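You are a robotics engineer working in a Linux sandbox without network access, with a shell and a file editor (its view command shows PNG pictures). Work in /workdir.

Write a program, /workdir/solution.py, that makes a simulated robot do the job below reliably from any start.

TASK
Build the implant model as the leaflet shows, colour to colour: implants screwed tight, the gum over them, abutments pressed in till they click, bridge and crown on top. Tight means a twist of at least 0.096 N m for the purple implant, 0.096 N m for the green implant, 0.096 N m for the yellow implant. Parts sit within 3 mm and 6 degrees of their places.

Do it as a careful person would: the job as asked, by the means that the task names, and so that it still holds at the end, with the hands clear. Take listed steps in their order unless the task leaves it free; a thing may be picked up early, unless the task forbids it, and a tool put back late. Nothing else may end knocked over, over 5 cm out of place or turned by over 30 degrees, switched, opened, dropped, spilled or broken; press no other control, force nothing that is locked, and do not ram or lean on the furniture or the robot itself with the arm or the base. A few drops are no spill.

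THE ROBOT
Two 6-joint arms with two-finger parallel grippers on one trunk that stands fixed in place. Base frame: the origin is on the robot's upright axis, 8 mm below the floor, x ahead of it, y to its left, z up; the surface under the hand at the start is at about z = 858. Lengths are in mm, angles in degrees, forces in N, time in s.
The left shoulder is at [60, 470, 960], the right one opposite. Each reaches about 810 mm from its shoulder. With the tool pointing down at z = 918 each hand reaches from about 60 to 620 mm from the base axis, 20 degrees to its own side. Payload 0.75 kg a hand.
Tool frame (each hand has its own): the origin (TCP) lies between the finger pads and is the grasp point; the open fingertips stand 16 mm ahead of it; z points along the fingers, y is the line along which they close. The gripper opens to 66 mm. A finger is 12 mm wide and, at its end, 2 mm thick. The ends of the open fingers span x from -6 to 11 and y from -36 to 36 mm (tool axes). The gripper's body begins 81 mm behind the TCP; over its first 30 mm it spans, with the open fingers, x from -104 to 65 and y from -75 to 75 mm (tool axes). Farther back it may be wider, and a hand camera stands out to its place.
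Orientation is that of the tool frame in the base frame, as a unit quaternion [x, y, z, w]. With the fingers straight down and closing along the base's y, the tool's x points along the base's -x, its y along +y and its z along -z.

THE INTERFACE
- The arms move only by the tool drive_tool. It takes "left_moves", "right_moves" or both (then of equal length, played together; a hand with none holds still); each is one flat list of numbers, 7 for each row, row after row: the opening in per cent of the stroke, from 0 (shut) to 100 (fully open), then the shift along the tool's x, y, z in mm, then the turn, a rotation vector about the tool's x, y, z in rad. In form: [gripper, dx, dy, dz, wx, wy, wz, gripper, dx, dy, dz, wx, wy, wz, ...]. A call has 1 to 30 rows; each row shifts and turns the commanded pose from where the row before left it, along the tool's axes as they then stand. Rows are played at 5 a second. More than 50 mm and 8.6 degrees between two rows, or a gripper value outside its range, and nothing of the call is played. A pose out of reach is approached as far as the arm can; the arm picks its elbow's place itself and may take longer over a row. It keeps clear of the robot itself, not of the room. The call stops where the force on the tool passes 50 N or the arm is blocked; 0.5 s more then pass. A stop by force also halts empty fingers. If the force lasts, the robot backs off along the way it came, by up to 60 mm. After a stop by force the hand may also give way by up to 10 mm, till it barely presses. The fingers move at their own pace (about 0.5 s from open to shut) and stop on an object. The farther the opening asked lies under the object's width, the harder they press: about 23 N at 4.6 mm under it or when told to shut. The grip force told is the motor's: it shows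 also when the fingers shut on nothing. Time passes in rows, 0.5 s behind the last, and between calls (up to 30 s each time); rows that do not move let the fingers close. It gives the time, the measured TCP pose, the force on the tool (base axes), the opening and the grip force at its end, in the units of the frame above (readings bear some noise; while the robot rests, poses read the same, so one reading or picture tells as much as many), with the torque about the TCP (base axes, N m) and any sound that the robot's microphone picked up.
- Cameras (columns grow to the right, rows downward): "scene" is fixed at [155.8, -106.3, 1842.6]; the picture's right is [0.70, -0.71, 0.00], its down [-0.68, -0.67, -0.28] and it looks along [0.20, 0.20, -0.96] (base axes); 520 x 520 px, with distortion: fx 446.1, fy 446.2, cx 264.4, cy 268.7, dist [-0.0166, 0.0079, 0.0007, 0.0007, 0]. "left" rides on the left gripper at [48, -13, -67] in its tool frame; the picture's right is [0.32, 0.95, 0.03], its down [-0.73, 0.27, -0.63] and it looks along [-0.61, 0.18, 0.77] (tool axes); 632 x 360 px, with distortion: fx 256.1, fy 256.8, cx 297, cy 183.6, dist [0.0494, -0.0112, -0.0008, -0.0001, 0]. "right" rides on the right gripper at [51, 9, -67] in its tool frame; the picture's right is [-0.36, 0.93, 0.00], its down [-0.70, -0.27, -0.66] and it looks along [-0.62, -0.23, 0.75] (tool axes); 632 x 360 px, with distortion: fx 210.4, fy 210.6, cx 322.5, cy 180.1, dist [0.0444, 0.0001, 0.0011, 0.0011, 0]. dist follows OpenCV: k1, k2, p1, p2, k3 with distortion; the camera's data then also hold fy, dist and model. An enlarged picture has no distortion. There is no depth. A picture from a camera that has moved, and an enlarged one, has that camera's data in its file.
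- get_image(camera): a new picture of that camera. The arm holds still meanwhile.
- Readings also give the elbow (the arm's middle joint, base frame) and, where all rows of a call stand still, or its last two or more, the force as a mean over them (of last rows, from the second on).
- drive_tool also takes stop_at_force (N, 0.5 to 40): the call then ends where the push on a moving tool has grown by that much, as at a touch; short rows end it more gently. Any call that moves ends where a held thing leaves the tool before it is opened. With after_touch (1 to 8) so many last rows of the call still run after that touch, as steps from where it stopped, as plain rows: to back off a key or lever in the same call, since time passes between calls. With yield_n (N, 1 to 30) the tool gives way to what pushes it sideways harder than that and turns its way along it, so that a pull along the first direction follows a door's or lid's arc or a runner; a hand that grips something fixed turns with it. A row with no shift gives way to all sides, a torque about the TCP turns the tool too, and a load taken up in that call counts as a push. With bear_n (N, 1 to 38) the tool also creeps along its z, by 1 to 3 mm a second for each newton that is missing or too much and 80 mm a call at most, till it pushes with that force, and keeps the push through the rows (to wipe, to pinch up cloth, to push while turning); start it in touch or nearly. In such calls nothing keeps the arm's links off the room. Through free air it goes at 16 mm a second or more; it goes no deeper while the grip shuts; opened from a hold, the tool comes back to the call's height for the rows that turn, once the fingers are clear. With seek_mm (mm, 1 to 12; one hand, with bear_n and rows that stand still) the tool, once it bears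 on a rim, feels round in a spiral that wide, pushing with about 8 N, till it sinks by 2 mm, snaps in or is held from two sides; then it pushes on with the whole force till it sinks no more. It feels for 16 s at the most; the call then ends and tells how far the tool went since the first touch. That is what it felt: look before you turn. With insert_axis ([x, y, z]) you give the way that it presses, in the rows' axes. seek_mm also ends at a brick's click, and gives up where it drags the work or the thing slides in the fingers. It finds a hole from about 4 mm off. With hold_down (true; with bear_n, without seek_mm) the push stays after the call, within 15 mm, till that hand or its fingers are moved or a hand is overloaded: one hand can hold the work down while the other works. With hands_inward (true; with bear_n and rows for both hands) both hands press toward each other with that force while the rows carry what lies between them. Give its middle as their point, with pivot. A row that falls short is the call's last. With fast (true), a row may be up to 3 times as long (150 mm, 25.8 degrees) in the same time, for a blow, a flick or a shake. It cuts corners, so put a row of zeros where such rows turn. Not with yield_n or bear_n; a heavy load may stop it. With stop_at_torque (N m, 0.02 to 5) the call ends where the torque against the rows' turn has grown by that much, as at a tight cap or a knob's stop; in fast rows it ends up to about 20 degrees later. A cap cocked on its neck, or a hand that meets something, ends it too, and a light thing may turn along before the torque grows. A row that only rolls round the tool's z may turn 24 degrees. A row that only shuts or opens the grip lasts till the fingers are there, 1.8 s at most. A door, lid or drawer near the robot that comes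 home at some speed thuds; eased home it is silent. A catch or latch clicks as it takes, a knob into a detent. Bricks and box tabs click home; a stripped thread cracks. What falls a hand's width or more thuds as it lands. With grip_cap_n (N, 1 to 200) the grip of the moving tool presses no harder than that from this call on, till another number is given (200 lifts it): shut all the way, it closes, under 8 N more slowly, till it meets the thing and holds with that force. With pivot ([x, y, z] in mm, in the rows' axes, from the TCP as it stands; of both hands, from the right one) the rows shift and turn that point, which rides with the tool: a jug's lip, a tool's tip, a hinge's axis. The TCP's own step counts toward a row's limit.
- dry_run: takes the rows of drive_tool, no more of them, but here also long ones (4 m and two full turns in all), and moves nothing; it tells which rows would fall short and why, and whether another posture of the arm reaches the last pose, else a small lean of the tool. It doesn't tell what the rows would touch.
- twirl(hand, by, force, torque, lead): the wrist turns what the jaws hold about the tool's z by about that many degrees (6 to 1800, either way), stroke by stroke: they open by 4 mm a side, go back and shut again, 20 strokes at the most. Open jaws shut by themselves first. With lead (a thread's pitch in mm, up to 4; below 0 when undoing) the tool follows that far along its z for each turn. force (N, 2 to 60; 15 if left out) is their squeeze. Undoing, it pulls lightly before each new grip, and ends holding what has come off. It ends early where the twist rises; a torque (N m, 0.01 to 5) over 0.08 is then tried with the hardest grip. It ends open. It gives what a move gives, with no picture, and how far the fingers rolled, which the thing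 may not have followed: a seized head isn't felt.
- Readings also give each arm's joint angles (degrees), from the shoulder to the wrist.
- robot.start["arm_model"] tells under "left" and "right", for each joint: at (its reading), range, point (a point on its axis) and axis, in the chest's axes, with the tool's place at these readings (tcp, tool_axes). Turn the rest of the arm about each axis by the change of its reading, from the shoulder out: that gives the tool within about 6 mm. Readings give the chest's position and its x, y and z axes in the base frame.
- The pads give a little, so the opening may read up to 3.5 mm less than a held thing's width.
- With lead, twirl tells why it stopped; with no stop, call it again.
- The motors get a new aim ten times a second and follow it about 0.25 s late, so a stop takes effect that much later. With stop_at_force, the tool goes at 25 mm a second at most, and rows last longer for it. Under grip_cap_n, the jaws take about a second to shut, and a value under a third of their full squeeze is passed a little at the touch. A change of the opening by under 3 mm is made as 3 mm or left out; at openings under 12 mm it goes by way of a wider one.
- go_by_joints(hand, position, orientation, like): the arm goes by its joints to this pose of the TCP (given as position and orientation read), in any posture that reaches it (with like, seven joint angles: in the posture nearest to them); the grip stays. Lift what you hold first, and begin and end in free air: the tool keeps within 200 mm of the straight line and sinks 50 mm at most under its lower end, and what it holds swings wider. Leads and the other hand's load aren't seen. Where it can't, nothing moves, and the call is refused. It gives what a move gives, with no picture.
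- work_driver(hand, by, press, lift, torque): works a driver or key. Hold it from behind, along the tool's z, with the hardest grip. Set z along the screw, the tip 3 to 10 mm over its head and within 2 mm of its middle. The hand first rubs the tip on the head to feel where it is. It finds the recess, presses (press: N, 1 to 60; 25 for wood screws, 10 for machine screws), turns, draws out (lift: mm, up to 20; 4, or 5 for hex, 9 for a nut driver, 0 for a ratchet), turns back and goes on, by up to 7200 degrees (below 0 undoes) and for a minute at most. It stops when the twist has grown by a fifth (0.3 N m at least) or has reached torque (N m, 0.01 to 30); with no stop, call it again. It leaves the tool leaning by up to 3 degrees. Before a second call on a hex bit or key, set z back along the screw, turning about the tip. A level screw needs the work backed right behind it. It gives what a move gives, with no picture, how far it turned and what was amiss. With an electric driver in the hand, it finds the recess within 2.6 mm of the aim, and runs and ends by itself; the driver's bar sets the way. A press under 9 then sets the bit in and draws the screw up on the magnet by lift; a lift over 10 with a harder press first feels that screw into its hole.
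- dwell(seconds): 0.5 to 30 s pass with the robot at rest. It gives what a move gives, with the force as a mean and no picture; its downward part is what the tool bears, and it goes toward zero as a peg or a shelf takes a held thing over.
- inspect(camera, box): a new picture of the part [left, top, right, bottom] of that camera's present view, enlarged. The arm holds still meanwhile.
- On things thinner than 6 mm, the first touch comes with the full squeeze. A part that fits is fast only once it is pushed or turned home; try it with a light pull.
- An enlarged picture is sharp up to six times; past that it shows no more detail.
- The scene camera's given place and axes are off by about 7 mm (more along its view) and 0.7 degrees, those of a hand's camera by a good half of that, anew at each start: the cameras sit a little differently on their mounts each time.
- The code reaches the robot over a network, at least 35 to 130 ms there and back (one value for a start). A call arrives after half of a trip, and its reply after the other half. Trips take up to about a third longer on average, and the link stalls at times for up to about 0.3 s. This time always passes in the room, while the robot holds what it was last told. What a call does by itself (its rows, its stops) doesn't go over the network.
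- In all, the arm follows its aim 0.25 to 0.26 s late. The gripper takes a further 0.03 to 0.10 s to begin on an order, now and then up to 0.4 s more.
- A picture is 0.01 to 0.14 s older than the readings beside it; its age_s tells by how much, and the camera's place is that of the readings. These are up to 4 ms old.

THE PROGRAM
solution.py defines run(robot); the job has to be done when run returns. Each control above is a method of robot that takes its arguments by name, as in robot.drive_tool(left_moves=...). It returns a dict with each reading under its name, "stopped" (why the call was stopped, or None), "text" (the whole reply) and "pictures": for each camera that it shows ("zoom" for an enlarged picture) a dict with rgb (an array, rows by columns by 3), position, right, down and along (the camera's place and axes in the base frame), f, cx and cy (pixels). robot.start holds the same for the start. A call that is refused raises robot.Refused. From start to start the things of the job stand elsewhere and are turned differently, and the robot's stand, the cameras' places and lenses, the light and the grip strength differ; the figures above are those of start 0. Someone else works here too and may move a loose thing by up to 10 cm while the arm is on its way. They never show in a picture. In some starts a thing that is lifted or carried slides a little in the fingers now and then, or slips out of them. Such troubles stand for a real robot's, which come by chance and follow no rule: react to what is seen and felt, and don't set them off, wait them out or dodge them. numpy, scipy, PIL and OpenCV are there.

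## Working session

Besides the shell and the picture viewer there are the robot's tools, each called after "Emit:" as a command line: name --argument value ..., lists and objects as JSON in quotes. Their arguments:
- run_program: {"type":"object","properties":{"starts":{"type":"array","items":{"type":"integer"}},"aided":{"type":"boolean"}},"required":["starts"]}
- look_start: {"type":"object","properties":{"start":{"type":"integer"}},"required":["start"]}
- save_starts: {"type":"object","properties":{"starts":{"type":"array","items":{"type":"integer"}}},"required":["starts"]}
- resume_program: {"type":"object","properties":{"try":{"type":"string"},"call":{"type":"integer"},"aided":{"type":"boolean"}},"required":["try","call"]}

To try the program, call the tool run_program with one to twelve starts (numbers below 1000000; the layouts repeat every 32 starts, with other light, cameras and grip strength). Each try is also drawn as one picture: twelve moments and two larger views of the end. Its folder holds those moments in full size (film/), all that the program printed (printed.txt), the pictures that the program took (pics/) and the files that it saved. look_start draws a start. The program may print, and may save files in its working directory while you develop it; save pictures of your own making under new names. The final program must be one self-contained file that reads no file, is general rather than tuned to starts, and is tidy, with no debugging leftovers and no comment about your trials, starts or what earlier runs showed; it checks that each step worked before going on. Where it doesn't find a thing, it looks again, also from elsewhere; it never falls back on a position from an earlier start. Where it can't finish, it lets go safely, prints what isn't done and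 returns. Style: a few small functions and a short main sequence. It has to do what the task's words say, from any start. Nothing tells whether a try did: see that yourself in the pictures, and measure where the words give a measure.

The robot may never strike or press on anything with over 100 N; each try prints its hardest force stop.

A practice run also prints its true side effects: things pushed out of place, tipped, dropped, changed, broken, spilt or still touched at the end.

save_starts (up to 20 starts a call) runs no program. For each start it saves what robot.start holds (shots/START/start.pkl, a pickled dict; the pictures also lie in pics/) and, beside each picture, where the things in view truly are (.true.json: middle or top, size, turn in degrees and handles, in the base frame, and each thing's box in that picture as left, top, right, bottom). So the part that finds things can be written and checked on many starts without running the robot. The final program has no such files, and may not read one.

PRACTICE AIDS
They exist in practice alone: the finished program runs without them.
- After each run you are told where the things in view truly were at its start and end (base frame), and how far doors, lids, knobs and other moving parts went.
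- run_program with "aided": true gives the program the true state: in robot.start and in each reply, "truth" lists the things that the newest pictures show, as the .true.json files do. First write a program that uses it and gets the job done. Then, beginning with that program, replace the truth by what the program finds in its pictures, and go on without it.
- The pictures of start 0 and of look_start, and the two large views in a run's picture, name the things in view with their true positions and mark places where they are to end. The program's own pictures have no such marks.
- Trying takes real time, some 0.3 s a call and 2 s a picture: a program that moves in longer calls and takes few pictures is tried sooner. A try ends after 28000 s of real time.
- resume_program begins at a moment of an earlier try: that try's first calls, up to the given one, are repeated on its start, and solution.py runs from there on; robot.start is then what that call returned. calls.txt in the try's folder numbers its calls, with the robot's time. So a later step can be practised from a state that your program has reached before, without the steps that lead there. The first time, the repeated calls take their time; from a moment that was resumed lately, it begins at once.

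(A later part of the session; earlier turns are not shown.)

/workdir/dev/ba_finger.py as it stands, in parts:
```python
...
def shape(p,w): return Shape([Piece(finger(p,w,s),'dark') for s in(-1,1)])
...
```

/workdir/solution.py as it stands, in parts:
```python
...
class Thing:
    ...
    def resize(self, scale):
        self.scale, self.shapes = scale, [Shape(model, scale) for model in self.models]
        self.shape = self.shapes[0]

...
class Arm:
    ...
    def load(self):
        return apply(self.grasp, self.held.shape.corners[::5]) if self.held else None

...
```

Emit:
run_program --starts '[302,303,304,305,306,307,308,309]'

```text
start 302: the program ran to its end; ended at 1308 s after 852 calls; force stops 0; side effects: none; picture: runs/066_start302/film.png
truly, at the start (base frame, mm): gum mask middle [435.0, -195.0, 866.0], turned 3.0 degrees; single crown middle [359.0, 297.0, 875.0], turned -161.0 degrees; dental bridge middle [480.0, 312.0, 875.0], turned 16.0 degrees; purple implant middle [367.0, 416.0, 869.0], turned 160.0 degrees; green implant middle [541.0, 35.0, 869.0], turned -178.0 degrees; yellow implant middle [512.0, 140.0, 869.0], turned 143.0 degrees; green abutment middle [506.0, -150.0, 868.0], turned -6.0 degrees; yellow abutment middle [387.0, -163.0, 874.0], turned -123.0 degrees; purple abutment middle [552.0, -18.0, 868.0], turned 67.0 degrees; jawbone model middle [419.0, 64.0, 886.0], turned -84.0 degrees; implant stand middle [416.0, 225.0, 882.0], turned 21.0 degrees; abutment stand middle [432.0, -100.0, 868.0], turned -93.0 degrees
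truly, at the end (base frame, mm): gum mask middle [417.0, 65.0, 920.0], turned -85.0 degrees; single crown middle [410.0, 125.0, 945.0], turned 96.0 degrees; dental bridge middle [418.0, 46.0, 945.0], turned 95.0 degrees; purple implant middle [414.0, 85.0, 905.0], turned -131.0 degrees; green implant middle [421.0, 6.0, 905.0], turned -128.0 degrees; yellow implant middle [411.0, 125.0, 905.0], turned -162.0 degrees; yellow abutment middle [411.0, 125.0, 932.0], turned 40.0 degrees; implant stand middle [412.0, 223.0, 882.0], turned 15.0 degrees; jawbone model middle [416.0, 65.0, 886.0], turned -85.0 degrees; abutment stand middle [432.0, -100.0, 868.0], turned -93.0 degrees
truly, parts that move: end lamp swivel turns from -70 (shut) to 70 (open) degrees: 0 at the start, 0 to 0 on the way, 0 at the end; end lamp lower arm turns from -30 (shut) to 30 (open) degrees: 0 at the start, 0 to 0 on the way, 0 at the end; syringe screw plunger turns from 0 (shut) to 360 (open) degrees: 0 at the start, 0 to 0 on the way, 0 at the end; syringe screw plunger turns from 0 (shut) to 360 (open) degrees: 0 at the start, 0 to 0 on the way, 0 at the end; teaching lamp lower arm turns from -30 (shut) to 30 (open) degrees: 0 at the start, 0 to 0 on the way, 0 at the end; syringe screw plunger turns from 0 (shut) to 360 (open) degrees: -0 at the start, -0 to -0 on the way, -0 at the end; syringe screw plunger turns from 0 (shut) to 360 (open) degrees: 0 at the start, 0 to 0 on the way, 0 at the end; syringe screw plunger turns from 0 (shut) to 360 (open) degrees: 0 at the start, 0 to 0 on the way, 0 at the end

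start 303: the program ran to its end; ended at 1502 s after 950 calls; force stops 0; side effects: none; picture: runs/066_start303/film.png
truly, at the start (base frame, mm): gum mask middle [334.0, -337.0, 854.0], turned 0.0 degrees; single crown middle [337.0, 179.0, 863.0], turned 162.0 degrees; dental bridge middle [462.0, 151.0, 863.0], turned 4.0 degrees; purple implant middle [502.0, 331.0, 857.0], turned 101.0 degrees; green implant middle [345.0, 279.0, 858.0], turned -55.0 degrees; yellow implant middle [500.0, -13.0, 857.0], turned -74.0 degrees; green abutment middle [452.0, -290.0, 856.0], turned -15.0 degrees; yellow abutment middle [485.0, -98.0, 856.0], turned 48.0 degrees; purple abutment middle [532.0, -216.0, 856.0], turned -164.0 degrees; abutment stand middle [389.0, -238.0, 857.0], turned -86.0 degrees; implant stand middle [418.0, 83.0, 864.0], turned -105.0 degrees; jawbone model middle [391.0, -68.0, 874.0], turned -100.0 degrees; end lamp lower arm middle [650.0, -210.0, 1125.0], turned to 0.0 degrees (shut -30.0, open 30.0); end lamp swivel middle [617.0, -229.0, 893.0], turned to 0.0 degrees (shut -70.0, open 70.0); implant model leaflet middle [645.0, 53.0, 976.0], turned -94.0 degrees
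truly, at the end (base frame, mm): gum mask middle [389.0, -68.0, 907.0], turned -100.0 degrees; single crown middle [399.0, -10.0, 932.0], turned -100.0 degrees; dental bridge middle [385.0, -87.0, 932.0], turned 80.0 degrees; green implant middle [379.0, -125.0, 893.0], turned 42.0 degrees; yellow implant middle [399.0, -10.0, 893.0], turned 102.0 degrees; abutment stand middle [389.0, -238.0, 857.0], turned -86.0 degrees; jawbone model middle [389.0, -68.0, 874.0], turned -100.0 degrees; implant stand middle [418.0, 83.0, 864.0], turned -105.0 degrees
truly, parts that move: end lamp lower arm turns from -30 (shut) to 30 (open) degrees: 0 at the start, 0 to 0 on the way, 0 at the end; end lamp swivel turns from -70 (shut) to 70 (open) degrees: 0 at the start, 0 to 0 on the way, 0 at the end; teaching lamp lower arm turns from -30 (shut) to 30 (open) degrees: 0 at the start, 0 to 0 on the way, 0 at the end; syringe screw plunger turns from 0 (shut) to 360 (open) degrees: 0 at the start, 0 to 0 on the way, 0 at the end; teaching lamp swivel turns from -70 (shut) to 70 (open) degrees: -0 at the start, -0 to -0 on the way, -0 at the end; syringe screw plunger turns from 0 (shut) to 360 (open) degrees: 0 at the start, 0 to 0 on the way, 0 at the end; syringe screw plunger turns from 0 (shut) to 360 (open) degrees: -0 at the start, -0 to -0 on the way, -0 at the end; syringe screw plunger turns from 0 (shut) to 360 (open) degrees: -0 at the start, -0 to -0 on the way, -0 at the end

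start 304: the program ran to its end; ended at 1154 s after 740 calls; force stops 0; side effects: none; picture: runs/066_start304/film.png
truly, at the start (base frame, mm): gum mask middle [459.0, -318.0, 853.0], turned -16.0 degrees; single crown middle [465.0, 366.0, 861.0], turned -122.0 degrees; dental bridge middle [347.0, 178.0, 861.0], turned -10.0 degrees; purple implant middle [415.0, 107.0, 872.0], turned 17.0 degrees; green implant middle [490.0, 236.0, 856.0], turned 154.0 degrees; yellow implant middle [388.0, 267.0, 855.0], turned -66.0 degrees; green abutment middle [443.0, -176.0, 855.0], turned 93.0 degrees; yellow abutment middle [516.0, -251.0, 855.0], turned 88.0 degrees; purple abutment middle [454.0, -119.0, 855.0], turned -174.0 degrees; abutment stand middle [369.0, -227.0, 855.0], turned -93.0 degrees; jawbone model middle [369.0, -63.0, 873.0], turned -97.0 degrees; implant stand middle [416.0, 107.0, 863.0], turned -90.0 degrees; end lamp lower arm middle [632.0, -186.0, 1123.0], turned to 0.0 degrees (shut -30.0, open 30.0); end lamp swivel middle [600.0, -206.0, 891.0], turned to 0.0 degrees (shut -70.0, open 70.0); implant model leaflet middle [622.0, 32.0, 969.0], turned -93.0 degrees
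truly, at the end (base frame, mm): gum mask middle [363.0, -63.0, 907.0], turned -97.0 degrees; single crown middle [371.0, -3.0, 932.0], turned 85.0 degrees; dental bridge middle [361.0, -82.0, 932.0], turned -97.0 degrees; purple implant middle [366.0, -43.0, 892.0], turned -37.0 degrees; green implant middle [357.0, -122.0, 892.0], turned -117.0 degrees; yellow implant middle [371.0, -3.0, 892.0], turned 159.0 degrees; abutment stand middle [369.0, -227.0, 855.0], turned -93.0 degrees; jawbone model middle [364.0, -63.0, 873.0], turned -97.0 degrees; implant stand middle [416.0, 107.0, 863.0], turned -90.0 degrees
truly, parts that move: end lamp lower arm turns from -30 (shut) to 30 (open) degrees: 0 at the start, 0 to 0 on the way, 0 at the end; end lamp swivel turns from -70 (shut) to 70 (open) degrees: 0 at the start, 0 to 0 on the way, 0 at the end; teaching lamp lower arm turns from -30 (shut) to 30 (open) degrees: 0 at the start, 0 to 0 on the way, 0 at the end; syringe screw plunger turns from 0 (shut) to 360 (open) degrees: -0 at the start, -0 to -0 on the way, -0 at the end; syringe screw plunger turns from 0 (shut) to 360 (open) degrees: 0 at the start, 0 to 0 on the way, 0 at the end; syringe screw plunger turns from 0 (shut) to 360 (open) degrees: -0 at the start, -0 to -0 on the way, -0 at the end; teaching lamp swivel turns from -70 (shut) to 70 (open) degrees: -0 at the start, -0 to -0 on the way, -0 at the end

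start 305: the program ran to its end; ended at 1391 s after 813 calls; force stops 0; side effects: none; picture: runs/066_start305/film.png
truly, at the start (base frame, mm): gum mask middle [357.0, -385.0, 852.0], turned 10.0 degrees; single crown middle [489.0, 216.0, 861.0], turned 146.0 degrees; dental bridge middle [405.0, 106.0, 861.0], turned 2.0 degrees; purple implant middle [532.0, 154.0, 855.0], turned 111.0 degrees; green implant middle [510.0, -65.0, 855.0], turned -173.0 degrees; yellow implant middle [519.0, 83.0, 854.0], turned -130.0 degrees; green abutment middle [299.0, -356.0, 854.0], turned -152.0 degrees; yellow abutment middle [275.0, -171.0, 854.0], turned -102.0 degrees; purple abutment middle [485.0, -378.0, 859.0], turned 176.0 degrees; abutment stand middle [382.0, -293.0, 854.0], turned -98.0 degrees; end lamp lower arm middle [650.0, -281.0, 1123.0], turned to 0.0 degrees (shut -30.0, open 30.0); end lamp swivel middle [617.0, -298.0, 891.0], turned to 0.0 degrees (shut -70.0, open 70.0); jawbone model middle [397.0, -135.0, 872.0], turned -104.0 degrees; teaching lamp lower arm middle [788.0, 502.0, 1107.0], turned to 0.0 degrees (shut -30.0, open 30.0); teaching lamp swivel middle [732.0, 487.0, 891.0], turned to -0.0 degrees (shut -70.0, open 70.0)
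truly, at the end (base frame, mm): gum mask middle [393.0, -135.0, 905.0], turned -104.0 degrees; single crown middle [407.0, -78.0, 929.0], turned 76.0 degrees; dental bridge middle [389.0, -154.0, 929.0], turned 76.0 degrees; purple implant middle [399.0, -116.0, 891.0], turned -4.0 degrees; yellow implant middle [408.0, -78.0, 891.0], turned 2.0 degrees; jawbone model middle [394.0, -135.0, 872.0], turned -104.0 degrees; abutment stand middle [382.0, -293.0, 854.0], turned -98.0 degrees; implant stand middle [423.0, 26.0, 867.0], turned 2.0 degrees
truly, parts that move: end lamp lower arm turns from -30 (shut) to 30 (open) degrees: 0 at the start, 0 to 0 on the way, 0 at the end; end lamp swivel turns from -70 (shut) to 70 (open) degrees: 0 at the start, 0 to 0 on the way, 0 at the end; teaching lamp lower arm turns from -30 (shut) to 30 (open) degrees: 0 at the start, 0 to 0 on the way, 0 at the end; teaching lamp swivel turns from -70 (shut) to 70 (open) degrees: -0 at the start, -0 to -0 on the way, -0 at the end; syringe screw plunger turns from 0 (shut) to 360 (open) degrees: -0 at the start, -0 to -0 on the way, -0 at the end; syringe screw plunger turns from 0 (shut) to 360 (open) degrees: 0 at the start, 0 to 0 on the way, 0 at the end; syringe screw plunger turns from 0 (shut) to 360 (open) degrees: 0 at the start, 0 to 0 on the way, 0 at the end; end lamp upper arm turns from -35 (shut) to 35 (open) degrees: 0 at the start, 0 to 0 on the way, 0 at the end

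start 306: the program ran to its end; ended at 1407 s after 865 calls; force stops 0; side effects: none; picture: runs/066_start306/film.png
truly, at the start (base frame, mm): gum mask middle [511.0, -378.0, 851.0], turned 7.0 degrees; single crown middle [483.0, 157.0, 860.0], turned -146.0 degrees; dental bridge middle [376.0, 171.0, 860.0], turned -28.0 degrees; purple implant middle [351.0, -77.0, 854.0], turned -88.0 degrees; green implant middle [512.0, 263.0, 855.0], turned 149.0 degrees; yellow implant middle [336.0, 257.0, 854.0], turned -140.0 degrees; green abutment middle [507.0, -345.0, 853.0], turned 61.0 degrees; yellow abutment middle [547.0, -38.0, 853.0], turned 60.0 degrees; purple abutment middle [616.0, -313.0, 858.0], turned -39.0 degrees; jawbone model middle [438.0, -140.0, 871.0], turned -84.0 degrees; implant stand middle [432.0, 31.0, 861.0], turned -76.0 degrees; abutment stand middle [481.0, -299.0, 854.0], turned -85.0 degrees; end lamp lower arm middle [724.0, -220.0, 1122.0], turned to 0.0 degrees (shut -30.0, open 30.0); end lamp swivel middle [696.0, -245.0, 890.0], turned to 0.0 degrees (shut -70.0, open 70.0); implant model leaflet middle [681.0, 23.0, 975.0], turned -85.0 degrees
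truly, at the end (base frame, mm): gum mask middle [434.0, -138.0, 905.0], turned -85.0 degrees; single crown middle [429.0, -78.0, 930.0], turned -85.0 degrees; dental bridge middle [435.0, -157.0, 930.0], turned -85.0 degrees; purple implant middle [432.0, -118.0, 891.0], turned -118.0 degrees; yellow implant middle [429.0, -78.0, 891.0], turned -172.0 degrees; green abutment middle [439.0, -197.0, 917.0], turned -96.0 degrees; yellow abutment middle [429.0, -78.0, 917.0], turned -5.0 degrees; jawbone model middle [434.0, -137.0, 871.0], turned -85.0 degrees; implant stand middle [432.0, 31.0, 861.0], turned -76.0 degrees
truly, parts that move: end lamp lower arm turns from -30 (shut) to 30 (open) degrees: 0 at the start, 0 to 0 on the way, 0 at the end; end lamp swivel turns from -70 (shut) to 70 (open) degrees: 0 at the start, 0 to 0 on the way, 0 at the end; syringe screw plunger turns from 0 (shut) to 360 (open) degrees: -0 at the start, -0 to -0 on the way, -0 at the end; syringe screw plunger turns from 0 (shut) to 360 (open) degrees: -0 at the start, -0 to -0 on the way, -0 at the end; syringe screw plunger turns from 0 (shut) to 360 (open) degrees: -0 at the start, -0 to -0 on the way, -0 at the end; teaching lamp swivel turns from -70 (shut) to 70 (open) degrees: -0 at the start, -0 to -0 on the way, -0 at the end; syringe screw plunger turns from 0 (shut) to 360 (open) degrees: -0 at the start, -0 to -0 on the way, -0 at the end; teaching lamp lower arm turns from -30 (shut) to 30 (open) degrees: 0 at the start, 0 to 0 on the way, 0 at the end

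start 307: the program ran to its end; ended at 1177 s after 751 calls; force stops 0; side effects: none; picture: runs/066_start307/film.png
truly, at the start (base frame, mm): gum mask middle [438.0, -301.0, 855.0], turned 18.0 degrees; single crown middle [433.0, 378.0, 864.0], turned -140.0 degrees; dental bridge middle [440.0, 245.0, 864.0], turned -141.0 degrees; purple implant middle [308.0, 294.0, 858.0], turned -89.0 degrees; green implant middle [526.0, 54.0, 858.0], turned 92.0 degrees; yellow implant middle [354.0, 376.0, 858.0], turned 133.0 degrees; green abutment middle [421.0, -309.0, 868.0], turned -166.0 degrees; yellow abutment middle [624.0, -116.0, 857.0], turned 91.0 degrees; purple abutment middle [560.0, -304.0, 857.0], turned -160.0 degrees; jawbone model middle [420.0, -27.0, 875.0], turned -85.0 degrees; implant stand middle [414.0, 145.0, 865.0], turned -101.0 degrees; abutment stand middle [460.0, -185.0, 857.0], turned -81.0 degrees; end lamp lower arm middle [706.0, -98.0, 1125.0], turned to 0.0 degrees (shut -30.0, open 30.0); implant model leaflet middle [653.0, 193.0, 971.0], turned -82.0 degrees; end lamp swivel middle [678.0, -124.0, 894.0], turned to 0.0 degrees (shut -70.0, open 70.0)
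truly, at the end (base frame, mm): gum mask middle [417.0, -26.0, 909.0], turned -84.0 degrees; single crown middle [411.0, 33.0, 934.0], turned 96.0 degrees; dental bridge middle [420.0, -46.0, 934.0], turned 96.0 degrees; purple implant middle [415.0, -7.0, 895.0], turned -144.0 degrees; green implant middle [424.0, -86.0, 895.0], turned -64.0 degrees; yellow implant middle [411.0, 33.0, 895.0], turned -47.0 degrees; green abutment middle [424.0, -86.0, 921.0], turned 170.0 degrees; implant stand middle [414.0, 145.0, 865.0], turned -101.0 degrees; jawbone model middle [418.0, -27.0, 875.0], turned -84.0 degrees; abutment stand middle [460.0, -185.0, 857.0], turned -81.0 degrees
truly, parts that move: end lamp lower arm turns from -30 (shut) to 30 (open) degrees: 0 at the start, 0 to 0 on the way, 0 at the end; end lamp swivel turns from -70 (shut) to 70 (open) degrees: 0 at the start, 0 to 0 on the way, 0 at the end; syringe screw plunger turns from 0 (shut) to 360 (open) degrees: 0 at the start, 0 to 0 on the way, 0 at the end; syringe screw plunger turns from 0 (shut) to 360 (open) degrees: 0 at the start, 0 to 0 on the way, 0 at the end; syringe screw plunger turns from 0 (shut) to 360 (open) degrees: 0 at the start, 0 to 0 on the way, 0 at the end; syringe screw plunger turns from 0 (shut) to 360 (open) degrees: 0 at the start, 0 to 0 on the way, 0 at the end; syringe screw plunger turns from 0 (shut) to 360 (open) degrees: 0 at the start, 0 to 0 on the way, 0 at the end; syringe screw plunger turns from 0 (shut) to 360 (open) degrees: 0 at the start, 0 to 0 on the way, 0 at the end

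start 308: the program ran to its end; ended at 1704 s after 1103 calls; force stops 0; side effects: none; picture: runs/066_start308/film.png
truly, at the start (base frame, mm): gum mask middle [508.0, -283.0, 863.0], turned 11.0 degrees; single crown middle [306.0, 334.0, 872.0], turned 52.0 degrees; dental bridge middle [411.0, 238.0, 872.0], turned 7.0 degrees; purple implant middle [490.0, 76.0, 867.0], turned -133.0 degrees; green implant middle [429.0, 385.0, 867.0], turned -100.0 degrees; yellow implant middle [493.0, 26.0, 866.0], turned -112.0 degrees; green abutment middle [427.0, -226.0, 866.0], turned 42.0 degrees; yellow abutment middle [532.0, -173.0, 871.0], turned -171.0 degrees; purple abutment middle [568.0, -272.0, 869.0], turned 162.0 degrees; abutment stand middle [420.0, -191.0, 866.0], turned -87.0 degrees; implant stand middle [421.0, 133.0, 874.0], turned -87.0 degrees; jawbone model middle [419.0, -36.0, 884.0], turned -84.0 degrees; end lamp lower arm middle [705.0, -120.0, 1133.0], turned to 0.0 degrees (shut -30.0, open 30.0); end lamp swivel middle [676.0, -145.0, 902.0], turned to 0.0 degrees (shut -70.0, open 70.0); implant model leaflet middle [677.0, 106.0, 985.0], turned -95.0 degrees
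truly, at the end (base frame, mm): gum mask middle [415.0, -38.0, 920.0], turned -84.0 degrees; single crown middle [409.0, 25.0, 947.0], turned -84.0 degrees; dental bridge middle [419.0, -58.0, 947.0], turned -84.0 degrees; purple implant middle [414.0, -16.0, 905.0], turned 12.0 degrees; green implant middle [423.0, -99.0, 905.0], turned -76.0 degrees; yellow implant middle [409.0, 26.0, 905.0], turned 41.0 degrees; green abutment middle [423.0, -99.0, 933.0], turned -130.0 degrees; abutment stand middle [388.0, -175.0, 866.0], turned -87.0 degrees; implant stand middle [421.0, 133.0, 874.0], turned -87.0 degrees; jawbone model middle [416.0, -37.0, 884.0], turned -84.0 degrees
truly, parts that move: end lamp lower arm turns from -30 (shut) to 30 (open) degrees: 0 at the start, 0 to 0 on the way, 0 at the end; end lamp swivel turns from -70 (shut) to 70 (open) degrees: 0 at the start, 0 to 0 on the way, 0 at the end; syringe screw plunger turns from 0 (shut) to 360 (open) degrees: 0 at the start, 0 to 0 on the way, 0 at the end; syringe screw plunger turns from 0 (shut) to 360 (open) degrees: 0 at the start, 0 to 0 on the way, 0 at the end; syringe screw plunger turns from 0 (shut) to 360 (open) degrees: 0 at the start, 0 to 0 on the way, 0 at the end; syringe screw plunger turns from 0 (shut) to 360 (open) degrees: -0 at the start, -0 to -0 on the way, -0 at the end; syringe screw plunger turns from 0 (shut) to 360 (open) degrees: 0 at the start, 0 to 0 on the way, 0 at the end; syringe screw plunger turns from 0 (shut) to 360 (open) degrees: -0 at the start, -0 to -0 on the way, -0 at the end

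start 309: the program ran to its end; ended at 1373 s after 821 calls; force stops 0; side effects: none; picture: runs/066_start309/film.png
truly, at the start (base frame, mm): gum mask middle [372.0, -344.0, 857.0], turned 6.0 degrees; single crown middle [636.0, 252.0, 866.0], turned -11.0 degrees; dental bridge middle [538.0, 179.0, 866.0], turned 65.0 degrees; purple implant middle [399.0, 156.0, 860.0], turned -103.0 degrees; green implant middle [508.0, 311.0, 861.0], turned 22.0 degrees; yellow implant middle [531.0, -3.0, 860.0], turned 56.0 degrees; green abutment middle [503.0, -174.0, 859.0], turned -104.0 degrees; yellow abutment middle [363.0, -11.0, 865.0], turned -40.0 degrees; purple abutment middle [524.0, -300.0, 860.0], turned -79.0 degrees; abutment stand middle [394.0, -257.0, 860.0], turned -85.0 degrees; jawbone model middle [414.0, -84.0, 878.0], turned -104.0 degrees; implant stand middle [457.0, 81.0, 874.0], turned -21.0 degrees; end lamp lower arm middle [660.0, -251.0, 1127.0], turned to 0.0 degrees (shut -30.0, open 30.0); end lamp swivel middle [625.0, -266.0, 896.0], turned to 0.0 degrees (shut -70.0, open 70.0); implant model leaflet middle [688.0, -20.0, 980.0], turned -107.0 degrees
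truly, at the end (base frame, mm): gum mask middle [413.0, -84.0, 914.0], turned -104.0 degrees; single crown middle [429.0, -23.0, 939.0], turned -105.0 degrees; dental bridge middle [409.0, -103.0, 939.0], turned 76.0 degrees; purple implant middle [419.0, -63.0, 898.0], turned -113.0 degrees; yellow implant middle [429.0, -23.0, 898.0], turned -134.0 degrees; yellow abutment middle [429.0, -23.0, 926.0], turned -36.0 degrees; abutment stand middle [394.0, -257.0, 860.0], turned -85.0 degrees; jawbone model middle [414.0, -83.0, 878.0], turned -104.0 degrees; implant stand middle [453.0, 81.0, 874.0], turned -15.0 degrees
truly, parts that move: end lamp lower arm turns from -30 (shut) to 30 (open) degrees: 0 at the start, 0 to 0 on the way, 0 at the end; end lamp swivel turns from -70 (shut) to 70 (open) degrees: 0 at the start, 0 to 0 on the way, 0 at the end; teaching lamp lower arm turns from -30 (shut) to 30 (open) degrees: 0 at the start, 0 to 0 on the way, 0 at the end; syringe screw plunger turns from 0 (shut) to 360 (open) degrees: -0 at the start, -0 to -0 on the way, -0 at the end; syringe screw plunger turns from 0 (shut) to 360 (open) degrees: -0 at the start, -0 to -0 on the way, -0 at the end; syringe screw plunger turns from 0 (shut) to 360 (open) degrees: -0 at the start, -0 to -0 on the way, -0 at the end; teaching lamp swivel turns from -70 (shut) to 70 (open) degrees: -0 at the start, -0 to -0 on the way, -0 at the end
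```

```bash
cd /workdir; cmp solution.py tmp/final_064.py && echo same; cat runs/066_*/printed.txt | wc -c; grep -nE "#" solution.py | grep -v -- "# ------"; python - <<'EOF'
import glob,cv2,json,numpy as np
ims=[]
for d in sorted(glob.glob('/workdir/runs/06[456]_*')):
    c=json.load(open(d+'/pics/000_scene.json'));v=np.array([420,-45,900])-c['position']
    u=np.array([v@c['right'],v@c['down']])/(v@c['along'])*c['f']+[c['cx'],c['cy']]
    n=int(480*c['f']/(v@c['along']))
    f=sorted(glob.glob(d+'/film/*.png'))[-1]
    im=cv2.resize(cv2.getRectSubPix(cv2.imread(f),(n,n),tuple(u)),(160,160),interpolation=cv2.INTER_AREA)
    cv2.putText(im,d[-3:],(4,14),0,.45,(0,0,255),1);ims.append(im)
cv2.imwrite('/workdir/tmp/m.png',np.vstack([np.hstack(ims[i:i+8]) for i in range(0,32,8)]))
EOF
```

```text
same
0
415:# Levels above the jaw's top at which a part's foot meets its place, and to which it then sinks.
1696:STIFF, TIGHT = .12, .3  # N m at the wrist's motor, of which about .05 is its own friction
```

View /workdir/tmp/m.png

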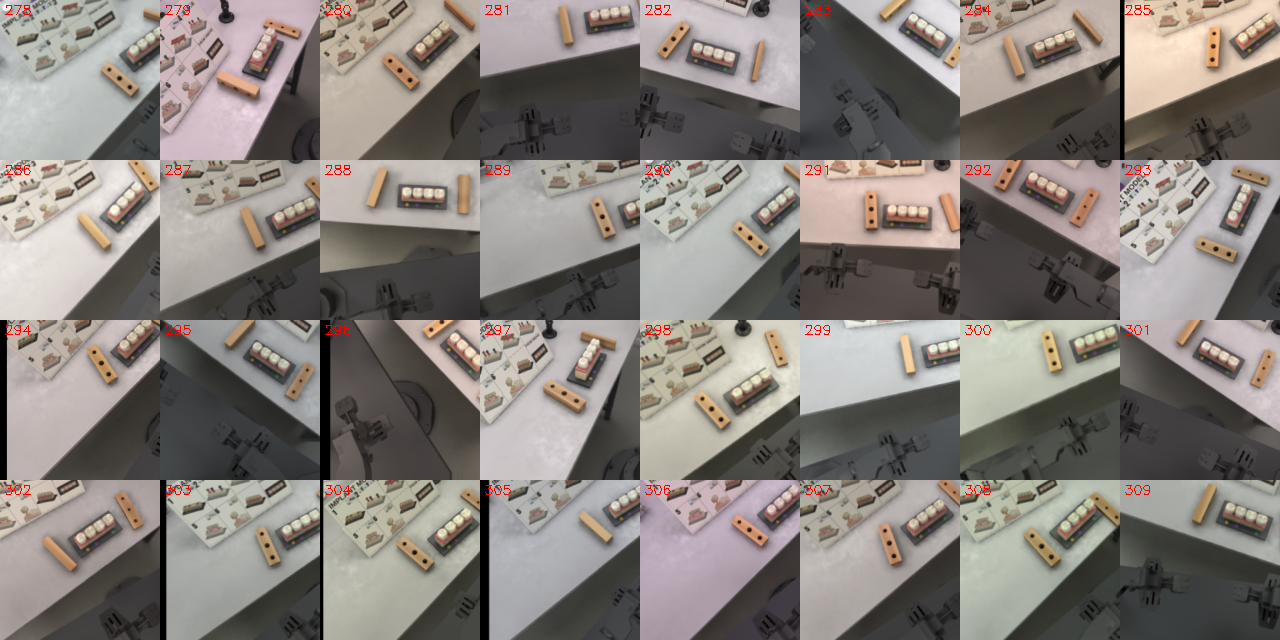

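```bash
cd /workdir; python - <<'EOF'
import glob,cv2,json,numpy as np
ims=[]
for d in sorted(glob.glob('/workdir/runs/06[456]_*')):
    c=json.load(open(d+'/pics/000_scene.json'));v=np.array([420,-45,900])-c['position']
    fr=cv2.imread(sorted(glob.glob(d+'/film/*.png'))[-1]);h,w=cv2.imread(d+'/pics/000_scene.png').shape[:2];k=fr.shape[0]/h
    u=(np.array([v@c['right'],v@c['down']])/(v@c['along'])*c['f']+[c['cx'],c['cy']])*k+[(fr.shape[1]-w*k)/2,0]
    n=int(480*k*c['f']/(v@c['along']))
    im=cv2.resize(cv2.getRectSubPix(fr,(n,n),tuple(u)),(160,160),interpolation=cv2.INTER_AREA)
    cv2.putText(im,d[-3:],(4,14),0,.45,(0,0,255),1);ims.append(im)
cv2.imwrite('/workdir/tmp/m.png',np.vstack([np.hstack(ims[i:i+8]) for i in range(0,32,8)]))
EOF
```

```text
(no output)
```

View /workdir/tmp/m.png

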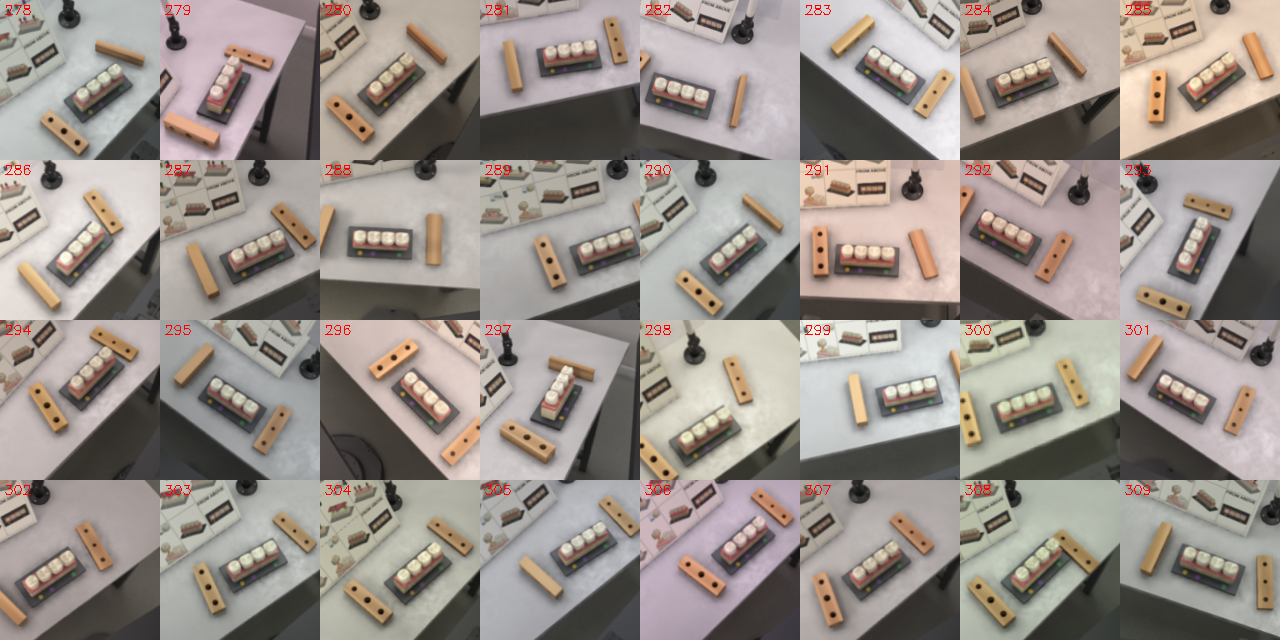

